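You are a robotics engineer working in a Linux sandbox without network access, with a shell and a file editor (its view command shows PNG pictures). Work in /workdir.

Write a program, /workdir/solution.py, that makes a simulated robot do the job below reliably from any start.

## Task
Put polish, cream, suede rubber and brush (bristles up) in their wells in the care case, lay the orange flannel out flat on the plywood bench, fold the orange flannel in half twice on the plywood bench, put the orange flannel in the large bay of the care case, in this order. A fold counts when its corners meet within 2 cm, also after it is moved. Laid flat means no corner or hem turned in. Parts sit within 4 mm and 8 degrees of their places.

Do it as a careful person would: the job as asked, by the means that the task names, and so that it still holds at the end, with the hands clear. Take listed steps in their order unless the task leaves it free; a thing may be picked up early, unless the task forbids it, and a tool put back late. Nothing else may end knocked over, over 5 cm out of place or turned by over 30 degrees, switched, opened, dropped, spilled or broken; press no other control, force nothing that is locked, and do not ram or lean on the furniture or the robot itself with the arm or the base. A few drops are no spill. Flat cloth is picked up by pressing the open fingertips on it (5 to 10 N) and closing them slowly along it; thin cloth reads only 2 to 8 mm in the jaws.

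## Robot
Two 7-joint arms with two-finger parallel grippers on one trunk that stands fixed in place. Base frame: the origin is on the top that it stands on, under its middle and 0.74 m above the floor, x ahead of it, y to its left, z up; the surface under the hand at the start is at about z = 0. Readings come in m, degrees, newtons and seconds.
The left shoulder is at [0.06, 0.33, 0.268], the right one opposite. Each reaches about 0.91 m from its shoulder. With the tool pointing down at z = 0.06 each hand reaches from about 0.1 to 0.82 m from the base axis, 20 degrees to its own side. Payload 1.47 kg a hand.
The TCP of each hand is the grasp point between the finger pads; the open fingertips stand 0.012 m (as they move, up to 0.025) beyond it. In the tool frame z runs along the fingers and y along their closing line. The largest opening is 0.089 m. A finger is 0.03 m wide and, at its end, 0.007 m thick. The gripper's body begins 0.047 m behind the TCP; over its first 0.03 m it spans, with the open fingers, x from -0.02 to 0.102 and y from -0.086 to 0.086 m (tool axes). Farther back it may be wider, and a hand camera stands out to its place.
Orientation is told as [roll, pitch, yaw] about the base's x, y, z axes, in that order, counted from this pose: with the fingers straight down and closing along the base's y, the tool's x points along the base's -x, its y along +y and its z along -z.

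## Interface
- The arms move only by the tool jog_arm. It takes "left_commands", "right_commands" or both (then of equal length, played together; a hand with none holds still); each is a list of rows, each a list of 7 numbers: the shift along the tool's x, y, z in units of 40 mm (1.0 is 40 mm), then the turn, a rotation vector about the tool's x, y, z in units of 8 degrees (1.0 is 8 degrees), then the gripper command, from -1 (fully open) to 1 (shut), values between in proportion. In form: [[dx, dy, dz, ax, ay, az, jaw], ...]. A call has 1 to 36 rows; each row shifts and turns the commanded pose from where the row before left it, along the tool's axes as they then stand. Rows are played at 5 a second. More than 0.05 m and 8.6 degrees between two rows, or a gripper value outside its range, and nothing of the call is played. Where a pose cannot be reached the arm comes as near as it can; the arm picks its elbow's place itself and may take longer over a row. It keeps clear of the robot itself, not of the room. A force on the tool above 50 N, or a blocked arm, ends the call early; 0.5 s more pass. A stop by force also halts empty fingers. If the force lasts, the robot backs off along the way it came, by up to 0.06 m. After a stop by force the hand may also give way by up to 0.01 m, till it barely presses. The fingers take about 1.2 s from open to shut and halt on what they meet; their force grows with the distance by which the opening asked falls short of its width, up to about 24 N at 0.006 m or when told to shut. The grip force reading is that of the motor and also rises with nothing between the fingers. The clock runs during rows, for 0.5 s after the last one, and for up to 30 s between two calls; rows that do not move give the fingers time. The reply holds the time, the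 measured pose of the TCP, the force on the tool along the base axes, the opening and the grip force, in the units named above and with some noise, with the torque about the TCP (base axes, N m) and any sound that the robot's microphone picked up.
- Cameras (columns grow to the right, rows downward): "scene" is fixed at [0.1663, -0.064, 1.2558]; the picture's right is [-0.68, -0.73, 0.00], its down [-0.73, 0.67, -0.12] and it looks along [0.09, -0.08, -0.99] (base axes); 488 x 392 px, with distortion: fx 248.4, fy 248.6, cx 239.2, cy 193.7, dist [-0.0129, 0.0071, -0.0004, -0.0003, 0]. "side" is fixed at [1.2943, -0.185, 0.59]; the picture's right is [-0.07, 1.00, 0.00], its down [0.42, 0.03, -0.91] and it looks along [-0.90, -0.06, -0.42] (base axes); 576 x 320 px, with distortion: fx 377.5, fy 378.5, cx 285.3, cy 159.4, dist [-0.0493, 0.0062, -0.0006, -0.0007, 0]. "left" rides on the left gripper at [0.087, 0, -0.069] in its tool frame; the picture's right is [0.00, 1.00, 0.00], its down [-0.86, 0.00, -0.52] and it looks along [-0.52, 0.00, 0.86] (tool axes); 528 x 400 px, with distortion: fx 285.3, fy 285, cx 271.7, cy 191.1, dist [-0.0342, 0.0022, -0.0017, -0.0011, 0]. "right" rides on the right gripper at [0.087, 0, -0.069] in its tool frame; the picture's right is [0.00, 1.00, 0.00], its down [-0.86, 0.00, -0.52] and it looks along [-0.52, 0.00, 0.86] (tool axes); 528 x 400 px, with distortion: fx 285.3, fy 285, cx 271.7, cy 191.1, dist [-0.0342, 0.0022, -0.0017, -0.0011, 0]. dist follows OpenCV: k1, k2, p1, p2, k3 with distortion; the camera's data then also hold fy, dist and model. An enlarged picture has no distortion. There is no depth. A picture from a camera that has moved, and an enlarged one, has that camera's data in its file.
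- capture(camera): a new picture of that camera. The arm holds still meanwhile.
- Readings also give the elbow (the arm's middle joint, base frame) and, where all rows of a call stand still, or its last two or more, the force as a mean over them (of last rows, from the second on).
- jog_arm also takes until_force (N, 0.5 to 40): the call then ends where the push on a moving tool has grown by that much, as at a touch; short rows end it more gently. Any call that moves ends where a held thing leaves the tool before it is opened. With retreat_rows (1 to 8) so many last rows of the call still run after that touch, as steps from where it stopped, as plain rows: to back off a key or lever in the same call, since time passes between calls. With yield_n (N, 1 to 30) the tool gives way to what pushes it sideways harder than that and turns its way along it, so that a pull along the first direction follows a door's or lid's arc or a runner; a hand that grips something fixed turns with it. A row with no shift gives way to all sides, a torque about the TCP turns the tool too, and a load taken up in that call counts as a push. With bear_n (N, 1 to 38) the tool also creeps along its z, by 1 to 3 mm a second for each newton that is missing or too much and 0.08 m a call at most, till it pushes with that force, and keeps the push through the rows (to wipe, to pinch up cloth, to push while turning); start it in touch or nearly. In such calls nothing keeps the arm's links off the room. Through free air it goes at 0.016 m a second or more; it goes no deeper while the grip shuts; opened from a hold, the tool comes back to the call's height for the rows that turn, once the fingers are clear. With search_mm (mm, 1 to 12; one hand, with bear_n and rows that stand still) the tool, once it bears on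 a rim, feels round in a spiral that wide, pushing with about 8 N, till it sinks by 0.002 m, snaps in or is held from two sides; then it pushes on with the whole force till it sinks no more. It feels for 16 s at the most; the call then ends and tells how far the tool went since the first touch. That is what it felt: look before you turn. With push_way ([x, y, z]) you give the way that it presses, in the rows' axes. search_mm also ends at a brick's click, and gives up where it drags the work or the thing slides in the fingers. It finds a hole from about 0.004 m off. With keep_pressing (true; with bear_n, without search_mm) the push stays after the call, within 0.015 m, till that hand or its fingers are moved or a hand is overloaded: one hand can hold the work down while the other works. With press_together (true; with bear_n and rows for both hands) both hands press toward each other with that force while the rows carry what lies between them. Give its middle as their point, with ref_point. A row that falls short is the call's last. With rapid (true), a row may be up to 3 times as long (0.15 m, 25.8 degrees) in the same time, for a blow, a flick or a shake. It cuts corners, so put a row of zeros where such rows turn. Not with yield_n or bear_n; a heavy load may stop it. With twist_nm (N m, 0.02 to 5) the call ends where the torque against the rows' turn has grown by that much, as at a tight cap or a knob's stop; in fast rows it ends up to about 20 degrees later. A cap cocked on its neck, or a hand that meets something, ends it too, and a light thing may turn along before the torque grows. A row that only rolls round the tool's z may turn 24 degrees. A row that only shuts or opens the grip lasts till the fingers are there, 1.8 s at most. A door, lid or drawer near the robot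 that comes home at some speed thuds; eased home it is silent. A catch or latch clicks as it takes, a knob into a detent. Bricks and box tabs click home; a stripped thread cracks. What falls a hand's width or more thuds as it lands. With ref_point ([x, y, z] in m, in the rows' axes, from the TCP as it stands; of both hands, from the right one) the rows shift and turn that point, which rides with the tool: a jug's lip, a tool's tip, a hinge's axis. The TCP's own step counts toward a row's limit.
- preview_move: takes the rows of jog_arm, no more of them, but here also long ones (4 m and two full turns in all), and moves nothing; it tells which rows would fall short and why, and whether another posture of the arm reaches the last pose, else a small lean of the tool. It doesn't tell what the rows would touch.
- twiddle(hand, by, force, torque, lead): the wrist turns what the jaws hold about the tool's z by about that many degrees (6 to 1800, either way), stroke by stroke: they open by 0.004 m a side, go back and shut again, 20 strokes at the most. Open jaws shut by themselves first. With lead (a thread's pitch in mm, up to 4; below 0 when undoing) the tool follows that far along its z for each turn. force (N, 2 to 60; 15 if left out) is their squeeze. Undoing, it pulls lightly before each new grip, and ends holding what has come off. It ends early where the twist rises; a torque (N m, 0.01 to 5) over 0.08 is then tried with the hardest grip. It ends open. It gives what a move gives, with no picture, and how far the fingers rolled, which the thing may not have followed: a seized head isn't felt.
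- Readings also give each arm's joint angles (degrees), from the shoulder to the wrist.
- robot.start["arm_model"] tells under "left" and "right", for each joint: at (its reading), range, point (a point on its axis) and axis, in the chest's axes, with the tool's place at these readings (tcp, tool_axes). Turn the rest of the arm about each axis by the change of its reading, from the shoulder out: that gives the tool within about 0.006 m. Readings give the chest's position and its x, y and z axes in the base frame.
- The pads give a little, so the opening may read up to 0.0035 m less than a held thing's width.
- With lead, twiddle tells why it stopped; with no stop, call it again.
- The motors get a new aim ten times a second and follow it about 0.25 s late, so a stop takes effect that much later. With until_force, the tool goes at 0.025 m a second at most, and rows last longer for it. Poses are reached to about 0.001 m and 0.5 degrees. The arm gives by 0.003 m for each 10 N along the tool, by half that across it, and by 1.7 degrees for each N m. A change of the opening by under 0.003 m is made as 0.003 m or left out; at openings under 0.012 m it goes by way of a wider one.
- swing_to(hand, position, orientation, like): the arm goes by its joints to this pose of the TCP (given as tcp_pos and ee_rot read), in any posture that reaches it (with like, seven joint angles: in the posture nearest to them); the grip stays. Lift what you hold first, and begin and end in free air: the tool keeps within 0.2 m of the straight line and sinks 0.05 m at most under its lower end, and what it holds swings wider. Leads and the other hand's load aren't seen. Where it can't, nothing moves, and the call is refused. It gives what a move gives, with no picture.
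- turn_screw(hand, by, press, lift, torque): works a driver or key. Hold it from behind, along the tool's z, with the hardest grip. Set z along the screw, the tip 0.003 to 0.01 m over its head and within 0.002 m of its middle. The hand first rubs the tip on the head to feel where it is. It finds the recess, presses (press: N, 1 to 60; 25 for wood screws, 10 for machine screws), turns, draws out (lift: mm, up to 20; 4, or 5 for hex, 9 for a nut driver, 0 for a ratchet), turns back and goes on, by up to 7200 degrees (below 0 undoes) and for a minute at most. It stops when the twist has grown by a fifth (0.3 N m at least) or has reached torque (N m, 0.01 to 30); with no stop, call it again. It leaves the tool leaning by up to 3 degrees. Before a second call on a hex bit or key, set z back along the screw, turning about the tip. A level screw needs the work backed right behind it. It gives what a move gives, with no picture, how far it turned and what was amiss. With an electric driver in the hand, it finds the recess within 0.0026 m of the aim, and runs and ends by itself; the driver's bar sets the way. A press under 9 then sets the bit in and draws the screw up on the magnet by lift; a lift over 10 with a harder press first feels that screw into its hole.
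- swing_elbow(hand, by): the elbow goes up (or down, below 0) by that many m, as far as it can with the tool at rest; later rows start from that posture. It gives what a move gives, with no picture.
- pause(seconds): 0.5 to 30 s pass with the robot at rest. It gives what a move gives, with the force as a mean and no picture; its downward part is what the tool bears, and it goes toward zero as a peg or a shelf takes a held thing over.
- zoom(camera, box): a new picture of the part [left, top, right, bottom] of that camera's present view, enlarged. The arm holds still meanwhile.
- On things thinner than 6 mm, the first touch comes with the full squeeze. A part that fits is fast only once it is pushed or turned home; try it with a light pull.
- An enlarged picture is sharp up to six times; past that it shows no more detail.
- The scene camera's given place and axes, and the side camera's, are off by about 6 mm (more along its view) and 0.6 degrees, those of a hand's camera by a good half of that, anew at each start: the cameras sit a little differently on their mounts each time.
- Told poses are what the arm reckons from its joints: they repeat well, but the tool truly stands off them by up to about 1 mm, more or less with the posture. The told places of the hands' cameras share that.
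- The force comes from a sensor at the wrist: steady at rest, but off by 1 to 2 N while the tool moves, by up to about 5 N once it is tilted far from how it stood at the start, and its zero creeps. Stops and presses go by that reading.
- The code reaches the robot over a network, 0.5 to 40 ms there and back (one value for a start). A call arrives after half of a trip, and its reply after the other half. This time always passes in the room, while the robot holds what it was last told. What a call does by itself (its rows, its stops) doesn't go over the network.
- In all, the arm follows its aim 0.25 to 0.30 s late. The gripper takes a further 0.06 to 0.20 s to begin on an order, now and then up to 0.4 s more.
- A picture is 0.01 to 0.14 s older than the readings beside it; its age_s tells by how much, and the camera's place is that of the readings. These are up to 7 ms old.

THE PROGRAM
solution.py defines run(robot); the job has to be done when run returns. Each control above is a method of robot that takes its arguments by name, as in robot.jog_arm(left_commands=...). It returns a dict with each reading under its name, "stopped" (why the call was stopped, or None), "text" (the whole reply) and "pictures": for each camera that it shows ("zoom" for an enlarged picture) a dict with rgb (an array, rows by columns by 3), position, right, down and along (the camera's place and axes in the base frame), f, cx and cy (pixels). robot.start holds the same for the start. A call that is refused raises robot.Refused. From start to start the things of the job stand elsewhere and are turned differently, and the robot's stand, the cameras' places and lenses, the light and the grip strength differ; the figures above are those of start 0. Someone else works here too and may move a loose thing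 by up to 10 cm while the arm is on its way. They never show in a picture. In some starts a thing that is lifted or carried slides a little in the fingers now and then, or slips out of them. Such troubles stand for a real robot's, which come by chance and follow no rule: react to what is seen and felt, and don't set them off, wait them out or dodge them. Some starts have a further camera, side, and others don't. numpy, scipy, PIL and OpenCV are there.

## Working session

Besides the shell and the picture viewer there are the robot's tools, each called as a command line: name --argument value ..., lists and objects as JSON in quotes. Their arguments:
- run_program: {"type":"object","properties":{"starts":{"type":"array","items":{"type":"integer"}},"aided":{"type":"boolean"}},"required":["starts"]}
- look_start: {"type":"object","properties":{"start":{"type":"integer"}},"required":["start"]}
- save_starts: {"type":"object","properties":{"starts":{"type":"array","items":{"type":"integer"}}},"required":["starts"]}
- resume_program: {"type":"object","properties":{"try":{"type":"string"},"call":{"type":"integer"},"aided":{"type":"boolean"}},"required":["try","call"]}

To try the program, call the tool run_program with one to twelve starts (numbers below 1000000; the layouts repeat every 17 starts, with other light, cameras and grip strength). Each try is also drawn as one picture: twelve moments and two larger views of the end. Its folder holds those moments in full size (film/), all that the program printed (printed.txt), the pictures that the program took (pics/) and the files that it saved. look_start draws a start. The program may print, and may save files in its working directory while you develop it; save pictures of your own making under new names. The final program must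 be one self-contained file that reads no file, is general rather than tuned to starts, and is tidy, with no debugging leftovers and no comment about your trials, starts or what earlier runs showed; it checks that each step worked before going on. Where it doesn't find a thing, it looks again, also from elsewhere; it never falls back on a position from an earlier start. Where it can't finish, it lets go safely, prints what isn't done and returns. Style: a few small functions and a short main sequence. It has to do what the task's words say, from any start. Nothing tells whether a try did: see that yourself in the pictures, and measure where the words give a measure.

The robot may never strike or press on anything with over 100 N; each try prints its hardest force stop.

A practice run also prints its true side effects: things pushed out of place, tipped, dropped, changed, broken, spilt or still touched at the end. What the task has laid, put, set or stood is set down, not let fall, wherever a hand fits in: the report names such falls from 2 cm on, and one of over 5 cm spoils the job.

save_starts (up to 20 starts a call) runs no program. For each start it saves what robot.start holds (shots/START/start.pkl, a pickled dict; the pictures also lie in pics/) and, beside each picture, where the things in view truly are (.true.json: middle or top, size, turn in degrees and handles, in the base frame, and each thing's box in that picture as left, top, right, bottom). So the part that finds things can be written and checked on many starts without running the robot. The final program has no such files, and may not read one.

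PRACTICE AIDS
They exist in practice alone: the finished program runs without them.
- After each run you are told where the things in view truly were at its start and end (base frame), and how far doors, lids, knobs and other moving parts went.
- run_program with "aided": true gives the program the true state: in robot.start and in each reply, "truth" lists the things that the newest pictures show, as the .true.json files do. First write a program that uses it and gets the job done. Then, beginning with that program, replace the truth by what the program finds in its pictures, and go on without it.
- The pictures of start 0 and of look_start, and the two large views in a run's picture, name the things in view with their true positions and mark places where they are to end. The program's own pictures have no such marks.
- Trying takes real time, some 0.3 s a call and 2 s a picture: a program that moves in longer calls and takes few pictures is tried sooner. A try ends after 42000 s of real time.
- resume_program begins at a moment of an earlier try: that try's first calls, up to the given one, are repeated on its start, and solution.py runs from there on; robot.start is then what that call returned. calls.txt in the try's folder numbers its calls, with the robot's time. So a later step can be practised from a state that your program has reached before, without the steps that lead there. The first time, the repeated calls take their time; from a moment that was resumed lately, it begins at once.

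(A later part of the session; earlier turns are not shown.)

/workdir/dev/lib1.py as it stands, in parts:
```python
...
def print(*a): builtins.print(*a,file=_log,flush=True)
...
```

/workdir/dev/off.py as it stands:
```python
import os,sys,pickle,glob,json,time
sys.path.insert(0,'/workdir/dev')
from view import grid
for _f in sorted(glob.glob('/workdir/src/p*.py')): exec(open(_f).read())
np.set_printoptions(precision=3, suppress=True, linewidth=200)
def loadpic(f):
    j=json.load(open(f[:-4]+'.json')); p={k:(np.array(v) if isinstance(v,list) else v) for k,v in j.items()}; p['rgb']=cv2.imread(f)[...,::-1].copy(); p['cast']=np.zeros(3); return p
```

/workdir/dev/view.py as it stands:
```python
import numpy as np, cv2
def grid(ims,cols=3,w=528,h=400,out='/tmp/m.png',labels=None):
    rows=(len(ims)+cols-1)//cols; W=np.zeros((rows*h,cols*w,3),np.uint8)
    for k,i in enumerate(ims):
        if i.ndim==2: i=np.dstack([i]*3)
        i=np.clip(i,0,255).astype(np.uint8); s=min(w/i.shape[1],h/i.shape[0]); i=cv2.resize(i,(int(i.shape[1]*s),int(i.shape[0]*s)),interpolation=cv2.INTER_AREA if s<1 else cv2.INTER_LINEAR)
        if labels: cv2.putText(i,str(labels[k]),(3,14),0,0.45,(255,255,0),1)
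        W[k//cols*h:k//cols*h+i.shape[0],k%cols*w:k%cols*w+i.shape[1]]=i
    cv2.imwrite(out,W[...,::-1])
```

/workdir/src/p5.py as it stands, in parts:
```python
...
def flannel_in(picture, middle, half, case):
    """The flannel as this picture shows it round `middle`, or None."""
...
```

```bash
cd /workdir; cp -r src bak/src_062; cat > /tmp/t.py <<'EOF'
exec(open('/workdir/dev/off.py').read())
for d,rng in (('062_start37',range(5,37)),('062_start43',range(8,23))):
    print(d)
    for n in rng:
        p,t,m=pickle.load(open('/workdir/runs/%s/top_%02df.pkl'%(d,n),'rb')); r=flannel_in(p,m,0.3,np.array([0.392,-0.06,0]))
        print(n,(r.middle[:2]*1000).round(),round(r.yaw%180),end=' | ')
    print()
EOF
python /tmp/t.py; grep -n "" runs/062_start37/calls.txt | awk '$2>503 && $2<530' | cut -d: -f2 | tr '\n' ';'; echo; for s in 50 34; do echo == $s; sed '/^site/,$d' runs/062_start$s/log.txt | sed 's/np.float64//g; s/array//g' | cut -c1-170 | grep -v "^still_there.*True\|^case_still_at.*True" | head -70; done
```

```text
062_start37
5 [447. 211.] 90 | 6 [432. 229.] 86 | 7 [432. 229.] 86 | 8 [419. 244.] 81 | 9 [419. 243.] 81 | 10 [419. 243.] 81 | 11 [419. 245.] 81 | 12 [419. 243.] 81 | 13 [419. 244.] 81 | 14 [419. 244.] 81 | 15 [419. 243.] 81 | 16 [419. 243.] 81 | 17 [418. 245.] 81 | 18 [392. 321.] 47 | 19 [393. 320.] 47 | 20 [392. 320.] 47 | 21 [393. 321.] 47 | 22 [341. 267.] 137 | 23 [467. 325.] 56 | 24 [464. 324.] 145 | 25 [461. 329.] 142 | 26 [460. 329.] 143 | 27 [460. 329.] 142 | 28 [460. 330.] 142 | 29 [443. 362.] 169 | 30 [442. 360.] 169 | 31 [442. 360.] 79 | 32 [442. 360.] 169 | 33 [442. 360.] 79 | 34 [441. 360.] 169 | 35 [430. 361.] 44 | 36 [448. 374.] 136 | 
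062_start43
8 [452. 210.] 92 | 9 [448. 215.] 92 | 10 [448. 215.] 92 | 11 [448. 215.] 92 | 12 [448. 215.] 92 | 13 [432. 227.] 89 | 14 [432. 227.] 89 | 15 [428. 232.] 88 | 16 [429. 232.] 88 | 17 [426. 235.] 87 | 18 [398. 323.] 46 | 19 [338. 260.] 137 | 20 [430. 352.] 133 | 21 [430. 352.] 133 | 22 [446. 370.] 135 | 
319 503.9 s swing_to;320 503.9 s preview_move;321 505.2 s jog_arm;322 505.2 s zoom;323 508.7 s swing_to;324 508.7 s preview_move;325 510.1 s jog_arm;326 510.1 s preview_move;327 513.3 s jog_arm;328 514.7 s jog_arm;329 518.3 s jog_arm;330 519.5 s jog_arm;331 520.5 s jog_arm;332 522.8 s swing_to;333 522.8 s preview_move;334 524.2 s jog_arm;335 524.2 s zoom;336 526.3 s swing_to;337 526.4 s zoom;338 529.8 s swing_to;339 529.8 s preview_move;
== 50
measure_part t=58 ('polish', ([0.272, -0.315, 0.024], 0, [0.5, -0.3, -0.5, 0]))
measure_part t=69 ('cream', ([0.193, -0.046, 0.021], 0, [1.1, -0.5, 0.0, 0]))
measure_part t=83 ('rubber', ([0.331, 0.073, 0.012], 0, [1.2, -0.2, 0.0, 0]))
measure_part t=95 ('brush', ([0.214, -0.169, 0.028], 13, [0.3, 0.4, 0.2, 12]))
approach t=103 left [0.27, -0.32, 0.05, 89.56, 0.0, -0.0] [90.  0. -0.] of 20
pick t=109 (True, 0.0539)
  feel [-0.2 -0.1 -8.7] 
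  release at [ 0.5036 -0.0919  0.0558] [2.5 2.5 5.5] 0.0539
measure_part t=146 ('polish', ([0.52, -0.092, 0.04], 0, [-1.9, -0.7, 3.5, 15]))
approach t=159 right [0.52, -0.09, 0.06, -93.5, -0.0, 0.0] [-88.   0.  -0.] of 20
still_there t=159 False
measure_part t=166 ('polish', ([0.522, -0.091, 0.037], 12, [0.2, 0.4, 1.0, 15]))
approach t=178 left [0.52, -0.09, 0.06, 267.03, 0.68, -11.86] [270.   0.  -0.] of 20
pick t=183 (True, 0.0536)
  release at [ 0.4458 -0.2247  0.058 ] [0.  0.4 0.8] 0.0536
measure_part t=203 ('polish', ([0.446, -0.224, 0.03], 0, [0.8, -0.1, -0.5, 0]))
approach t=216 left [0.45, -0.22, 0.05, 267.11, -0.0, 0.0] [271.   0.  -0.] of 20
pick t=221 (True, 0.0532)
  release at [ 0.5134 -0.0921  0.0569] [-0.3  0.2  0.4] 0.0532
measure_part t=236 ('polish', ([0.514, -0.091, 0.03], 0, [0.4, 1.1, -0.5, 0]))
approach t=244 left [0.19, -0.05, 0.05, 227.41, 0.0, 0.0] [234.   0.  -0.] of 20
pick t=249 (True, 0.0395)
  release at [ 0.5124 -0.0264  0.0656] [-0.3  0.6  0.6] 0.0395
measure_part t=268 ('cream', ([0.512, -0.028, 0.037], 7, [0.3, -0.6, -0.8, 0]))
approach t=280 right [0.51, -0.02, 0.07, -226.85, -17.65, -9.7] [-225.  -10.  -10.] of 20
pick t=286 (True, 0.0409)
  release at [ 0.4471 -0.2259  0.0676] [0.1 0.5 1.1] 0.0409
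measure_part t=305 ('cream', ([0.445, -0.223, 0.038], 0, [-0.2, -0.3, 0.0, 0]))
approach t=318 left [0.44, -0.22, 0.07, 271.4, -0.0, 0.0] [271.   0.  -0.] of 20
pick t=324 (True, 0.0399)
  release at [ 0.5111 -0.0264  0.0662] [0.3 0.6 0.2] 0.0399
measure_part t=340 ('cream', ([0.511, -0.026, 0.038], 0, [0.1, 1.2, 0.0, 0]))
approach t=348 left [0.33, 0.07, 0.04, 1.06, -0.0, 0.0] [ 1.  0. -0.] of 20
pick t=354 (True, 0.0483)
  release at [0.3314 0.0724 0.0247] [0.2 0.4 0.1] 0.0
  no outline rubber 1
  no outline rubber 2
measure_part t=374 ('rubber', None)
measure_part t=385 ('rubber', ([0.384, -0.064, 0.033], 23, [0.7, -1.1, -1.2, 19]))
approach t=390 left [0.39, -0.06, 0.06, 1.53, -0.34, 22.69] [-0.  0.  0.] of 20
pick t=396 (True, 0.0483)
  release at [ 0.4466 -0.2237  0.0553] [0.  0.6 0.8] 0.0483
measure_part t=417 ('rubber', ([0.447, -0.224, 0.029], 0, [0.7, -0.7, 0.0, 0]))
approach t=430 left [0.45, -0.22, 0.05, -0.75, 0.0, 0.0] [ 1.  0. -0.] of 20
pick t=435 (True, 0.0483)
  release at [ 0.381  -0.064   0.0538] [0.4 0.4 0.8] 0.0483
measure_part t=454 ('rubber', ([0.382, -0.065, 0.029], 0, [1.3, -0.8, 0.0, 0]))
approach t=464 left [0.21, -0.17, 0.05, 192.67, -0.33, 0.52] [240. -12.   7.] of 20
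pick t=469 (True, 0.0339)
  release at [ 0.4471 -0.2262  0.0538] [ 0.   0.1 -0.3] 0.0339
measure_part t=494 ('brush', ([0.447, -0.226, 0.033], 0, [-0.1, -0.3, 0.0, 0]))
approach t=507 left [0.45, -0.23, 0.05, 58.71, -0.0, 0.0] [91.  0. -0.] of 20
pick t=512 (True, 0.0339)
  release at [ 0.4454 -0.0633  0.0739] [-0.2  0.  -0.1] 0.0
measure_part t=528 ('brush', ([0.446, -0.062, 0.033], 0, [1.5, -0.3, 0.0, 0]))
== 34
measure_part t=59 ('polish', ([0.272, -0.315, 0.024], 0, [-0.1, -0.4, -0.5, 0]))
measure_part t=72 ('cream', ([0.285, 0.074, 0.022], 92, [-0.0, -0.5, 1.5, 90]))
measure_part t=82 ('rubber', ([0.292, -0.058, 0.024], 0, [0.1, -0.1, 0.0, 0]))
measure_part t=94 ('brush', ([0.246, -0.17, 0.028], 0, [-0.6, 0.4, 0.0, 0]))
approach t=104 left [0.27, -0.32, 0.05, 89.63, 0.0, 0.0] [90.  0. -0.] of 20
pick t=110 (True, 0.0541)
  STOP t 113.5 stopped in row 16 (left hand): the held thing left the tool; the commanded pose is now the measured  jog_arm {} [[46.6, 33.9, -3.8, 90.9, 2.8, 55.0, -47.7]
  release at [ 0.2717 -0.3163  0.0363] [-0.1  0.   0.8] 0.0
  no outline polish 1
  no outline polish 2
measure_part t=143 ('polish', None)
measure_part t=168 ('polish', ([0.468, -0.117, 0.051], 24, [-1.1, -0.4, 0.8, 24]))
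approach t=179 left [0.47, -0.11, 0.07, 271.5, -24.22, -0.0] [270.  -0.   0.] of 20
pick t=184 (True, 0.0536)
  release at [ 0.4321 -0.2245  0.0558] [ 0.1 -0.4  0.4] 0.0536
measure_part t=203 ('polish', ([0.432, -0.224, 0.03], 0, [0.2, 0.1, -0.5, 0]))
approach t=215 left [0.43, -0.22, 0.05, 269.82, -0.0, 0.0] [270.   0.  -0.] of 20
pick t=220 (True, 0.0536)
  release at [ 0.5029 -0.0923  0.0566] [-0.2 -0.2  0.5] 0.0532
measure_part t=238 ('polish', ([0.503, -0.092, 0.03], 0, [0.0, 0.4, -0.5, 0]))
approach t=247 right [0.28, 0.09, 0.04, -86.65, -36.48, -2.14] [-95.  35.  -3.] of 20
pick t=253 (True, 0.0393)
  STOP t 256.4 stopped in row 17 (right hand): the held thing left the tool; the commanded pose is now the measured jog_arm {} [[-21.5, -14.8, -1.0, 133.7, -0.4, 60.9, -2
  release at [ 0.4131 -0.1993  0.1087] [-0.2  0.2 -0.9] 0.0
measure_part t=269 ('cream', ([0.395, -0.185, 0.039], 95, [0.8, 1.5, 2.3, 90]))
approach t=276 right [0.39, -0.2, 0.05, -270.55, 43.08, -0.41] [-263.  -52.   -6.] of 18
pick t=282 (True, 0.0393)
  release at [ 0.4309 -0.2068  0.0511] [-0.3  0.8 -0.3] 0.0393
measure_part t=302 ('cream', ([0.433, -0.228, 0.038], 0, [-0.2, -0.7, 0.0, 0]))
approach t=313 left [0.43, -0.23, 0.07, 93.11, 0.0, 0.0] [90.  0. -0.] of 20
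pick t=319 (True, 0.0393)
  release at [ 0.5024 -0.0273  0.0658] [-0.5  0.5  3.1] 0.0393
measure_part t=338 ('cream', ([0.503, -0.026, 0.038], 0, [0.0, -0.3, 0.0, 0]))
approach t=346 right [0.29, -0.06, 0.05, -39.48, -0.0, -0.0] [ 0.  0. -0.] of 20
pick t=352 (True, 0.0485)
  release at [ 0.3712 -0.0604  0.0534] [-0.2 -0.3  0. ] 0.0485
measure_part t=368 ('rubber', ([0.371, -0.06, 0.029], 0, [-0.1, 0.4, 0.0, 0]))
approach t=379 left [0.25, -0.17, 0.05, 168.69, 0.0, -0.0] [90.  0. -0.] of 20
pick t=385 (True, 0.034)
  feel [ 0.1 -0.1 -0.2] 
  release at [ 0.2464 -0.1696  0.0527] [-0.1  0.5  0.6] 0.0299
measure_part t=433 ('brush', ([0.246, -0.17, 0.028], 0, [-0.7, 0.5, 0.0, 0]))
approach t=442 left [0.25, -0.17, 0.05, 168.54, -0.0, 0.0] [90. -0. -0.] of 20
pick t=447 (True, 0.034)
  release at [ 0.4346 -0.0617  0.0528] [-0.2  0.3 -0.3] 0.034
measure_part t=466 ('brush', ([0.434, -0.062, 0.033], 0, [0.1, -0.7, 0.0, 0]))
```

```bash
cd /workdir; wc -l src/*.py dev/*; cat src/p6.py
```

```text
   307 src/p1.py
   112 src/p2.py
   282 src/p3.py
   215 src/p4.py
   142 src/p5.py
   445 src/p6.py
    79 dev/c0.py
     5 dev/c1.py
   126 dev/c2.py
    21 dev/c3.py
    77 dev/c4.py
    39 dev/c5.py
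    31 dev/c6.py
    53 dev/c7.py
    54 dev/cl.py
     3 dev/cl.sh
     3 dev/cq.sh
     8 dev/cs.sh
    92 dev/d2.py
    62 dev/dbg.py
    16 dev/ds.py
    16 dev/e1.py
    30 dev/e2.py
    16 dev/e3.py
    29 dev/e4.py
    16 dev/e5.py
    12 dev/e6.py
    23 dev/e7.py
     4 dev/ed.py
    15 dev/f2.py
    28 dev/ft.py
     7 dev/fv.py
     6 dev/g.py
    20 dev/h2.py
    20 dev/heaps.py
     9 dev/kin.py
     6 dev/ld.py
    30 dev/lib0.py
   105 dev/lib1.py
     2 dev/mk.sh
    36 dev/model.py
    15 dev/mont.py
     7 dev/off.py
     8 dev/only.py
    18 dev/q1.py
     2 dev/r1.py
    22 dev/rs.py
    16 dev/see.py
     3 dev/sl.sh
     1 dev/t.py
    42 dev/t1.py
    29 dev/t2.py
    22 dev/t3.py
    19 dev/t4.py
    22 dev/tp.py
     9 dev/view.py
    14 dev/x1.py
    23 dev/x2.py
     4 dev/x3.py
    21 dev/x4.py
    12 dev/x5.py
    16 dev/x6.py
    55 dev/x7.py
    35 dev/y1.py
    35 dev/y2.py
    20 dev/y3.py
  3072 total
# ---------------------------------------------------------------- holding the flannel

EMPTY = 0.0007  # the most that the jaws read with nothing in them
PLEAT = 0.0018  # the least that they read with a sound pleat
ONE_LAYER = 0.002  # the most that pressed fingertips stand above the bench on it
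PINCH, WIDER = 0.034, 0.011  # the opening for a pinch, and how much more it is at each further try
FLAP, MARGIN = 0.03, 0.017  # how far a pinch lies from the hem and from the side
HEM_SPAN, WIDEST_SPAN = FLANNEL - 2 * MARGIN - 0.005, 0.29


def touching(point, yaw, jaw=0, lean=0, toward=0):
    """The pose with the lowest edge of the fingertips at a point."""
    p = pose(point, yaw, jaw, lean, toward)
    tool = axes(p)
    return shifted(p, tool[:, 0] * np.clip(0.06 * tool[2, 0], -0.011, 0.011) - tool[:, 2] * tip_length(jaw))


def with_finger_still(p, jaw, way):
    """The jaws open to this width by moving only the finger that lies toward `way`."""
    line = axes(p)[:, 1]
    return with_jaw(shifted(p, line * np.sign(line @ way) * (jaw - p[6]) / 2), jaw)


def raised(p, by):
    return shifted(p, by * UP)


def held_at(hand, point, yaw):
    """The shut fingertips at a point, leaning as far as the arm needs to reach it."""
    out, high = (point - [0.06, 0.33 * SIDE[hand], 0]) * [1, 1, 0], min(1, point[2] / 0.25)
    beyond = norm(out) - np.clip(norm(out), 0.25 + 0.14 * high, 0.66 - 0.16 * high)
    return touching(point, yaw, 0, np.clip(190 * beyond, -40, 40), bearing(out))


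def pinches(hand, point, line, jaw):
    """Yields (cost, pose) of the ways to stand both fingertips on a point, to shut along this bearing."""
    for yaw, lean in itertools.product(wrist_yaws(hand, line + 90), (0, 12, -12, 24, -24)):
        p = touching(point, yaw, jaw, lean, yaw)
        if room({hand: p}) > 0:
            yield 0.0006 * abs(lean), p


def go(arms, way, **options):
    """A move that has to go through with the flannel still in the jaws that held it."""
    if not arms.move(way, **options) or any(arms.width(hand) < EMPTY for hand in arms.holding):
        raise Mishap


def begin(arms, options):
    """Takes the hands to the start of the roomiest of their (cost, way) options. Returns those ways, or None."""
    choices = [[(cost, way, arm) for cost, way in options[hand] if (arm := swept(hand, way, 1))[1] > -0.008]
               for hand in options]
    plans = [(min(0.02, room_of(bodies)), sum(costs), dict(zip(options, ways)))
             for costs, ways, bodies in (zip(*choice) for choice in itertools.product(*choices))]
    for _, _, ways in sorted((plan for plan in plans if plan[0] > -0.005), key=lambda plan: plan[1] - plan[0])[:5]:
        if (way_room(ways, 6) > -0.008 and arms.travel({hand: way[0] for hand, way in ways.items()})
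                and arms.can_go({hand: way[1:] for hand, way in ways.items()})):
            return ways
    return None


def press(arms, poses, force):
    """Brings the fingertips down till they stand on the cloth."""
    arms.move({hand: raised(p, 0.016) for hand, p in poses.items()}, step=0.012, until_force=6)
    for _ in range(4):
        before = dict(arms.at)
        arms.move({hand: arms.at[hand] for hand in poses}, rest=3, bear_n=force)
        if all(before[hand][2] - arms.at[hand][2] < 0.004 for hand in poses):
            break


def standing(p):
    """How high the lowest edge of the fingertips is."""
    return fingertips(p)[2] - 0.012 * abs(axes(p)[2, 0])


def squeeze(arms, hands, jaws, force):
    """Takes the jaws through these openings while the fingertips bear on the cloth."""
    arms.move({hand: [with_jaw(arms.at[hand], jaw) for jaw in jaws] for hand in hands}, bear_n=force)


def pinch(arms, poses, neat):
    """Presses the open fingertips on the cloth, shuts them slowly along it and lifts the pleat.

    False, with the cloth left lying, if they catch none or if a neat pinch feels more than one layer.
    """
    press(arms, poses, 6)
    empty = list(poses)
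    if not neat or all(standing(arms.at[hand]) < ONE_LAYER for hand in poses):
        for opening in PINCH + WIDER * np.arange(2 if neat else 3):
            squeeze(arms, empty, [opening, *np.arange(opening, 0.006, -0.006), 0, 0, 0], 8)
            empty = [hand for hand in empty if arms.width(hand) < PLEAT]
            if not empty:
                arms.holding |= set(poses)
                go(arms, {hand: raised(arms.at[hand], 0.035) for hand in poses}, step=0.01, rest=2)
                return True
            squeeze(arms, empty, np.linspace(0, opening + WIDER, 8), 5)
        arms.move({hand: with_jaw(arms.at[hand], max(PINCH, arms.at[hand][6])) for hand in poses}, rest=2)
    arms.move({hand: raised(arms.at[hand], 0.05) for hand in poses}, step=0.015)
    return False


def pin(arms, way):
    """Stands the shut fingers on the cloth, leaning toward this bearing so that only the rear one presses."""
    arms.move({hand: touching(fingertips(arms.at[hand]), arms.at[hand][3], 0, 12, way) for hand in arms.holding})
    arms.move({hand: arms.at[hand] for hand in arms.holding}, rest=3, bear_n=4)


def unpin(arms, way):
    """Opens the front fingers, which lets the cloth spring out, and lifts off."""
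    hands = sorted(arms.holding)
    arms.holding.clear()
    jaws = [0, 0.01, 0.02, 0.03, 0.04]
    arms.move({hand: [with_finger_still(arms.at[hand], jaw, heading(way)) for jaw in jaws] for hand in hands},
              rest=5, bear_n=4)
    arms.move({hand: raised(arms.at[hand], 0.05) for hand in hands}, step=0.015)


def let_go(arms):
    """Lowers whatever the hands hold till they touch down, and opens them there."""
    hands = sorted(arms.holding)
    arms.holding.clear()
    if hands:
        arms.move({hand: raised(arms.at[hand], 0.03 - arms.at[hand][2]) for hand in hands}, step=0.005, until_force=5)
        arms.move({hand: [with_jaw(arms.at[hand], jaw) for jaw in (0.01, 0.02, 0.03, 0.04)] for hand in hands}, rest=2)
        arms.move({hand: raised(arms.at[hand], 0.05) for hand in hands}, step=0.015)


def drag(arms, moves, lines, jaw, spin=0):
    """Presses fingertips lightly on the flannel and slides it, each from a point to another. False if out of reach."""
    ways = begin(arms, {hand: [
        (3 * cost + 0.00002 * abs(abs(p[3]) - 180), [raised(p, 0.08), p, p + np.r_[end - start, spin, 0, 0, 0]])
        for line in lines for cost, p in pinches(hand, start, line, jaw) if not (cost and spin)]
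        for hand, (start, end) in moves.items()})
    if ways:
        press(arms, {hand: way[1] for hand, way in ways.items()}, 4)
        arms.move({hand: np.r_[way[2][:2], arms.at[hand][2], way[2][3:]] for hand, way in ways.items()},
                  step=0.01, rest=2, bear_n=4)
        go(arms, {hand: raised(arms.at[hand], 0.04) for hand in ways}, step=0.015)
    return bool(ways)


def hem_way(middle, span, yaws, steps):
    """The ways of hands that carry a hem of this span through (ahead, height) steps from a point."""
    return {hand: [held_at(hand, middle + [x, SIDE[hand] * span / 2, z], yaw) for x, z in steps]
            for hand, yaw in yaws.items()}


def lift_way(start, end, half, twist):
    """A hand's way between two poses, bowed so that the line to the other hand, 2 * half at the end, keeps its length."""
    return [shifted(start + part * (end - start),
                    turn((1 - part) * twist * UP) @ half - part * half - (1 - part) * turn(twist * UP) @ half)
            for part in (0.25, 0.5, 0.75, 1)]


def stretch(arms, span, most):
    """Draws the hands apart till the cloth between them is taut, or up to this span. Returns their distance."""
    slack = arms.force("right")[1] - arms.force("left")[1]
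    while span < most:
        go(arms, {hand: shifted(arms.at[hand], [0, 0.003 * SIDE[hand], 0]) for hand in SIDE}, rest=2)
        if arms.force("right")[1] - arms.force("left")[1] > slack + 2.5:
            break
        span += 0.006
    return span


def hang_up(arms, spots, middle, steps, neat):
    """Pinches two spots, turns them to face ahead and holds the flannel taut between them at the first step.

    Returns the span and the hands' yaws, or None if a step is out of reach or a pinch fails.
    """
    apart, most = spots["left"].at - spots["right"].at, HEM_SPAN if neat else WIDEST_SPAN
    span = min(most + 0.01, norm(apart) - 0.001)

    def way_from(hand, p):
        (top, *_), down = (hem_way(middle, wide, {hand: p[3] - spots[hand].into}, steps)[hand]
                           for wide in (span, max(span, HEM_SPAN)))
        up = lift_way(with_jaw(raised(p, 0.035), 0), top, span / 2 * heading(90 * SIDE[hand]), wrap(bearing(apart) - 90))
        return [raised(p, 0.08), p, *up, *down]

    ways = begin(arms, {hand: [
        (cost + 0.0002 * abs(askew), way_from(hand, p)) for askew in ([0] if neat else [0, 45, -45, 90])
        for cost, p in pinches(hand, spot.at, spot.into + askew, PINCH)] for hand, spot in spots.items()})
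    if not ways or not pinch(arms, {hand: way[1] for hand, way in ways.items()}, neat):
        return None
    go(arms, {hand: way[2:-len(steps)] for hand, way in ways.items()}, step=0.025, rest=3)
    return stretch(arms, span, most), {hand: way[-1][3] for hand, way in ways.items()}


# ---------------------------------------------------------------- laying the flannel flat

INWARD = [(0.03, 0.36), (FRONT + 0.06, 0.35), (FRONT + 0.06, 0.1), (FRONT, 0.06), (-0.1, 0.04), (-0.165, 0.008)]
OUTWARD = [(-0.06, 0.325), (-0.125, 0.285), (-0.13, 0.268), (-0.04, 0.232), (0.02, 0.195), (0.08, 0.14), (0.12, 0.075),
           (FRONT + 0.005, 0.025), (FRONT + 0.022, 0.004)]
TRAIL = [(-0.1, 0.33), (-0.13, 0.3), (0, 0.22), (0.1, 0.12), (0.16, 0.04)]
WHOLE_HEM = 0.28  # the least distance of two corners that have a straight hem between them
FAIRLY_OPEN = 0.8  # of the flannel's area


def is_free(point, site):
    """Whether a pinch here has the bare bench under it."""
    x, y, _ = point - site.place
    return x < FRONT - 0.02 and -0.162 < y < 0.23 and (point - site.edge) @ heading(OUT) < -0.02


def bulge(flannel, a, b):
    """How far the flannel stands out beyond the line through two tips, on its lesser side."""
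    sides = (flannel.outline - a.at) @ heading(bearing(a.at - b.at) + 90)
    return min(sides.max(), -sides.min())


def is_far_hem(flannel, a, b):
    """Whether two tips are surely the ends of a whole hem that lies straight along the flannel's far side."""
    return (WHOLE_HEM < norm(a.at - b.at) < FLANNEL + 0.01 and max(a.doubt, b.doubt) < 7
            and min(a.at[0], b.at[0]) > flannel.middle[0] and bulge(flannel, a, b) < 0.012)


def pair_doubt(flannel, a, b):
    """Small for two clear corners at one side of the flannel, best the far side, which was drawn out last."""
    apart = a.at - b.at
    return (np.log((1 + a.doubt) * (1 + b.doubt)) + 40 * bulge(flannel, a, b) - 10 * (a.at[0] + b.at[0])
            + 3 * (norm(apart) > FLANNEL + 0.01) + abs(wrap(bearing(apart) - 90)) / 120)


def tip_pairs(flannel, chance):
    """The tips for the left and the right hand, the most promising first. A little chance keeps it from going round."""
    pairs = [(a, b) for a, b in itertools.permutations([*flannel.tips[:6], Tip(corner_of(flannel, 0), 180, 15)], 2)
             if norm(a.at - b.at) > 0.135 and abs(wrap(bearing(a.at - b.at) - 90)) < 115]
    return sorted(pairs, key=lambda pair: pair_doubt(flannel, *pair) + chance.normal(0, 0.5))


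def hem_spots(tips, margins):
    """The places for two pinches by the hem that joins these tips, each with the way that is to face ahead."""
    spots = {}
    for hand, tip, other, margin in zip(SIDE, tips, tips[::-1], margins):
        aside = 45 * np.sign(wrap(bearing(other.at - tip.at) - tip.into))
        at = tip.at + margin * heading(tip.into + aside) + FLAP * heading(tip.into - aside)
        spots[hand] = Tip(at, wrap(tip.into + aside + 90 * SIDE[hand]))
    return spots


def rough_spots(tips, chance):
    """The same for any two tips. A short hem may be turned in at one end, so one pinch keeps away from its tip."""
    length = norm(tips[0].at - tips[1].at)
    margins = [0.026, np.clip(length - 0.16, 0.026, 0.055 if length < WHOLE_HEM else 0.026)]
    left, right = (np.log1p(tip.doubt) + chance.normal(0, 0.5) for tip in tips)
    return hem_spots(tips, margins if left < right else margins[::-1])


def spread(arms, site, spots, final):
    """Lifts the flannel by two spots, draws it over the bench and lets go. False if the spots can't be taken.

    It is drawn in over the bench's front edge, which smooths out whatever hangs down. The final spread goes
    outward and lets the hem go just beyond that edge, so that the pleats drop out of it.
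    """
    steps, middle = (OUTWARD, site.place) if final else (INWARD, site.place + [0, 0.015, 0])
    hung = all(is_free(spot.at, site) for spot in spots.values()) and hang_up(arms, spots, middle, steps, final)
    if not hung:
        return False
    if not arms.move(hem_way(middle, *hung, steps[1:-1]), step=0.018) and final:
        raise Mishap
    go(arms, hem_way(middle, *hung, steps[-2:]), step=0.01)
    arms.holding.clear()
    onward = unit([steps[-1][0], 0, 0])
    ways = {hand: [with_finger_still(arms.at[hand], jaw, onward) for jaw in (0.01, 0.02, 0.03, 0.04, 0.04)]
            for hand in SIDE}
    arms.move({hand: way + [shifted(way[-1], 0.012 * onward + z * UP) for z in (0.02, 0.07)]
               for hand, way in ways.items()}, step=0.015)
    return True


def draw_back(arms, site):
    """Pulls the flannel by its near hem off the bench's front edge."""
    flannel = find_flannel(arms, site.case, site.place + [0.05, 0, 0])
    ends = np.array([[np.percentile(flannel.outline[:, 0], 8), flannel.middle[1], 0], site.place - [FRONT, 0, 0]])
    for inside in (0.03, 0.055, 0.085):
        if drag(arms, {hand: ends + [inside, 0.085 * side, 0] for hand, side in SIDE.items()}, [0, 90], 0.01):
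            break


def trail(arms, site, flannel):
    """Takes a flannel that offers no two tips up with one hand, and draws it out across the free place."""
    spots = [tip.at + FLAP * heading(tip.into) for tip in flannel.tips[:3]]
    for at, hand in itertools.product([*(at for at in spots if is_free(at, site)), flannel.middle], SIDE):
        ways = begin(arms, {hand: [
            (cost, [raised(p, 0.08), p, raised(p, 0.2), *(held_at(hand, site.place + [0, y, z], p[3]) for y, z in TRAIL)])
            for line in (0, 90) for cost, p in pinches(hand, at, flannel.yaw + line, PINCH)]})
        if ways and pinch(arms, {hand: ways[hand][1]}, False):
            go(arms, {hand: ways[hand][2:]}, step=0.02)
            return let_go(arms)


def flatten(arms, site, flannel, chance):
    """One try at laying the flannel flat."""
    pairs = tip_pairs(flannel, chance)
    hems = [pair for pair in pairs if flannel.share > FAIRLY_OPEN and is_far_hem(flannel, *pair)]
    if any(spread(arms, site, hem_spots(pair, [MARGIN, MARGIN]), True) for pair in hems):
        draw_back(arms, site)
    elif not any(spread(arms, site, rough_spots(pair, chance), False) for pair in pairs):
        trail(arms, site, flannel)


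# ---------------------------------------------------------------- folding the flannel

HALF = (FLANNEL - PINCH) / 2  # what hangs below a pinch on the middle line
LAY = [(-0.08, HALF + 0.03), (-0.08, HALF + 0.008), (-0.01, HALF - 0.025), (0.045, HALF - 0.07), (0.09, 0.025),
       (0.12, 0.008)]
OVERHANG, CLEAR = 0.024, 0.004  # of the cloth's hem and of the lower fingertip, beyond the bench's edge
LOOSE_SIDE = 0.015  # from the middle of the strip's end toward its loose corners
CREEP = 0.005  # by which the upper half slides on as it is let go
FLIP = np.array([(0.03, 0.025, 45), (0.2, 0.075, 25), (0.5, 0.115, 0), (0.75, 0.08, -20), (0.94, 0.032, -15),
                 (1, 0.011, 0)])  # part of the way, height, lean


def fold_once(arms, site, flannel):
    """Lifts the flannel by its middle line, so that its halves hang together, and draws them down on to the bench."""
    (x, y, yaw), _ = rectangle(flannel.outline)
    yaw = wrap(yaw, 90)
    spots = {hand: Tip([x, y, 0] + (FLANNEL / 2 - MARGIN) * heading(yaw + 90 * side), yaw) for hand, side in SIDE.items()}
    hung = hang_up(arms, spots, site.place, LAY, True)
    if not hung:
        raise Mishap
    go(arms, hem_way(site.place, *hung, LAY[1:]), step=0.01, rest=2)
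    pin(arms, 0)
    unpin(arms, 0)


def slide_to_edge(arms, site, flannel, folds, way):
    """Slides the flannel till the side that faces this way juts over the cut corner. Returns it and the far side."""
    for _ in range(5):
        if not has_shape(flannel, folds, True):
            break
        way += wrap(flannel.yaw - way, 90)
        hem, far = end_of(flannel, way), end_of(flannel, way + 180)
        droop = max(0, FLANNEL / folds + 0.003 - norm(hem.at - far.at))
        hem, aim = hem._replace(at=hem.at + droop * heading(way)), site.edge + OVERHANG * heading(OUT)
        off, spin = (hem.at - aim) @ turn(OUT * UP), wrap(OUT - hem.into)
        if (np.abs(off[:2]) < [0.0035, 0.008]).all() and abs(spin) < 3.5:
            return hem, far
        goal = aim - turn(spin * UP) @ (hem.at - flannel.middle) - 0.025 * (abs(spin) > 90) * heading(OUT)
        if not drag(arms, {"left": (flannel.middle, goal)}, [flannel.yaw, flannel.yaw + 90], 0.07, spin):
            break
        flannel, way = find_flannel(arms, site.case, goal), OUT
    raise Mishap


def grip_faces(arms, site, hem, least):
    """Brings one finger up from below the jutting hem and shuts the other on it. Returns how deep it holds it."""
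    out, depth = heading(hem.into), (hem.at - site.edge) @ heading(OUT) - CLEAR
    way = [with_finger_still(touching(hem.at + (beyond - depth) * out + z * UP, hem.into + 90, 0, 50, hem.into + 180), jaw, UP)
           for beyond, z, jaw in ((0.035, 0.1, 0.06), (0.035, -0.032, 0.06), (0, -0.032, 0.06), (0, -0.012, 0.045),
                                  (0, 0.002, 0.03), (0, 0.005, 0.009), (0, 0.005, 0))]
    if not (arms.travel({"left": way[0]}) and arms.can_go({"left": way[1:]})):
        raise Mishap
    go(arms, {"left": way[1]}, step=0.02)
    go(arms, {"left": way[2]}, step=0.012, rest=2)
    go(arms, {"left": way[3:]}, step=0.006, rest=5)
    if arms.width("left") < least:
        arms.move({"left": way[-2::-1]}, step=0.012)
        raise Mishap
    arms.holding.add("left")
    return depth


def fold_again(arms, site, flannel):
    """Grips one end of the strip at the bench's cut corner and turns it over on to the other end."""
    hem, far = slide_to_edge(arms, site, flannel, 1, OUT + wrap(flannel.yaw - OUT, 180))
    hem, far = (side._replace(at=side.at + LOOSE_SIDE * heading(side.into + way)) for side, way in ((hem, 90), (far, -90)))
    depth = grip_faces(arms, site, hem, 0.0019)
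    start, end = hem.at - depth * heading(hem.into), far.at - (depth + CREEP) * heading(far.into)
    facing = [hem.into + part * wrap(far.into + 180 - hem.into) for part in FLIP[:, 0]]
    go(arms, {"left": [touching(start + part * (end - start) + z * UP, way + 90, 0, lean, way + 180)
                       for (part, z, lean), way in zip(FLIP, facing)]}, step=0.012, rest=2)
    pin(arms, far.into)
    unpin(arms, far.into)


def put_in_bay(arms, site, flannel):
    """Grips the four hems at the bench's cut corner, carries the flannel over and lays it in the large bay."""
    hem, far = slide_to_edge(arms, site, flannel, 2, OUT + 180)
    depth = grip_faces(arms, site, hem, 0.0036)
    case = find_case(arms, site.case, ["right"])
    arms.travel({})
    body, yaw = norm(hem.at - far.at) - depth, case[2]
    end = in_case(case, np.add(BAY, [0, (body - depth) / 2]), CASE_FLOOR)
    way = [touching(hem.at - (depth + back) * heading(OUT) + z * UP, OUT + 90, 0, lean, OUT + 180)
           for back, z, lean in ((0.005, 0.03, 45), (0.04, 0.1, 25), (0.08, 0.19, 10))]
    way += [touching(end + y * heading(yaw + 90) + z * UP, yaw + 180, 0, lean, yaw - 90) for y, z, lean in (
        (0.05, body + 0.07, 25), (0.01 - body, body + 0.05, 35), (-0.005 - body, body + 0.015, 35),
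        (0.025 - body, body - 0.015, 35), (-0.03, 0.04, 25), (0, 0.012, 20))]
    go(arms, {"left": way[:3]}, step=0.012)
    go(arms, {"left": way[3:6]}, step=0.015, rest=4)
    go(arms, {"left": way[6:]}, step=0.01, rest=2, until_force=10)
    arms.holding.clear()
    arms.move({"left": [with_finger_still(way[-1], jaw, UP) for jaw in (0.01, 0.02, 0.03)]}, rest=2)
    arms.move({"left": [shifted(arms.at["left"], y * heading(yaw + 90) + z * UP) for y, z in ((0.02, 0.004), (0.026, 0.055))]},
              step=0.008)


def lies_in_bay(flannel, case):
    local = (flannel.outline - in_case(case, BAY, 0)) @ turn(case[2] * UP)
    return np.abs(local[:, :2]).max() < 0.105


def folds_seen(flannel, case, before):
    """How often the flannel on the bench is folded: once more than before, or still as often. None if it is untidy."""
    if on_case(flannel.outline, case).mean() > 0.1:
        return None
    states = [(0, False)] if before is None else [(min(before + 1, 2), False), (before, before > 0)]
    return next((folds for folds, jutting in states if has_shape(flannel, folds, jutting)), None)


def pack_flannel(arms, case):
    """Lays the flannel flat, folds it twice and puts it in the bay, looking at it after each step."""
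    site, folds = find_site(arms, case), None
    guess, chance = site.place, np.random.default_rng(0)
    for _ in range(36):
        if folds == 2:
            site = site._replace(case=find_case(arms, site.case))
        flannel = find_flannel(arms, site.case, guess)
        if folds == 2 and lies_in_bay(flannel, site.case) and has_shape(flannel, 2, True):
            return
        folds = folds_seen(flannel, site.case, folds)
        try:
            if folds is None:
                guess = site.place
                flatten(arms, site, flannel, chance)
            else:
                guess = [site.place + [0.06, 0, 0], site.edge - 0.19 * heading(OUT), in_case(site.case, BAY, 0)][folds]
                [fold_once, fold_again, put_in_bay][folds](arms, site, flannel)
        except Mishap:
            let_go(arms)
    raise Unfinished("the flannel does not lie folded in the large bay")


# ---------------------------------------------------------------- the job

def run(robot):
    arms = Arms(robot)
    try:
        pack_flannel(arms, pack_parts(arms))
    except (Unfinished, robot.Refused) as reason:
        let_go(arms)
        print("Not finished:", reason)
    arms.travel({})
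```

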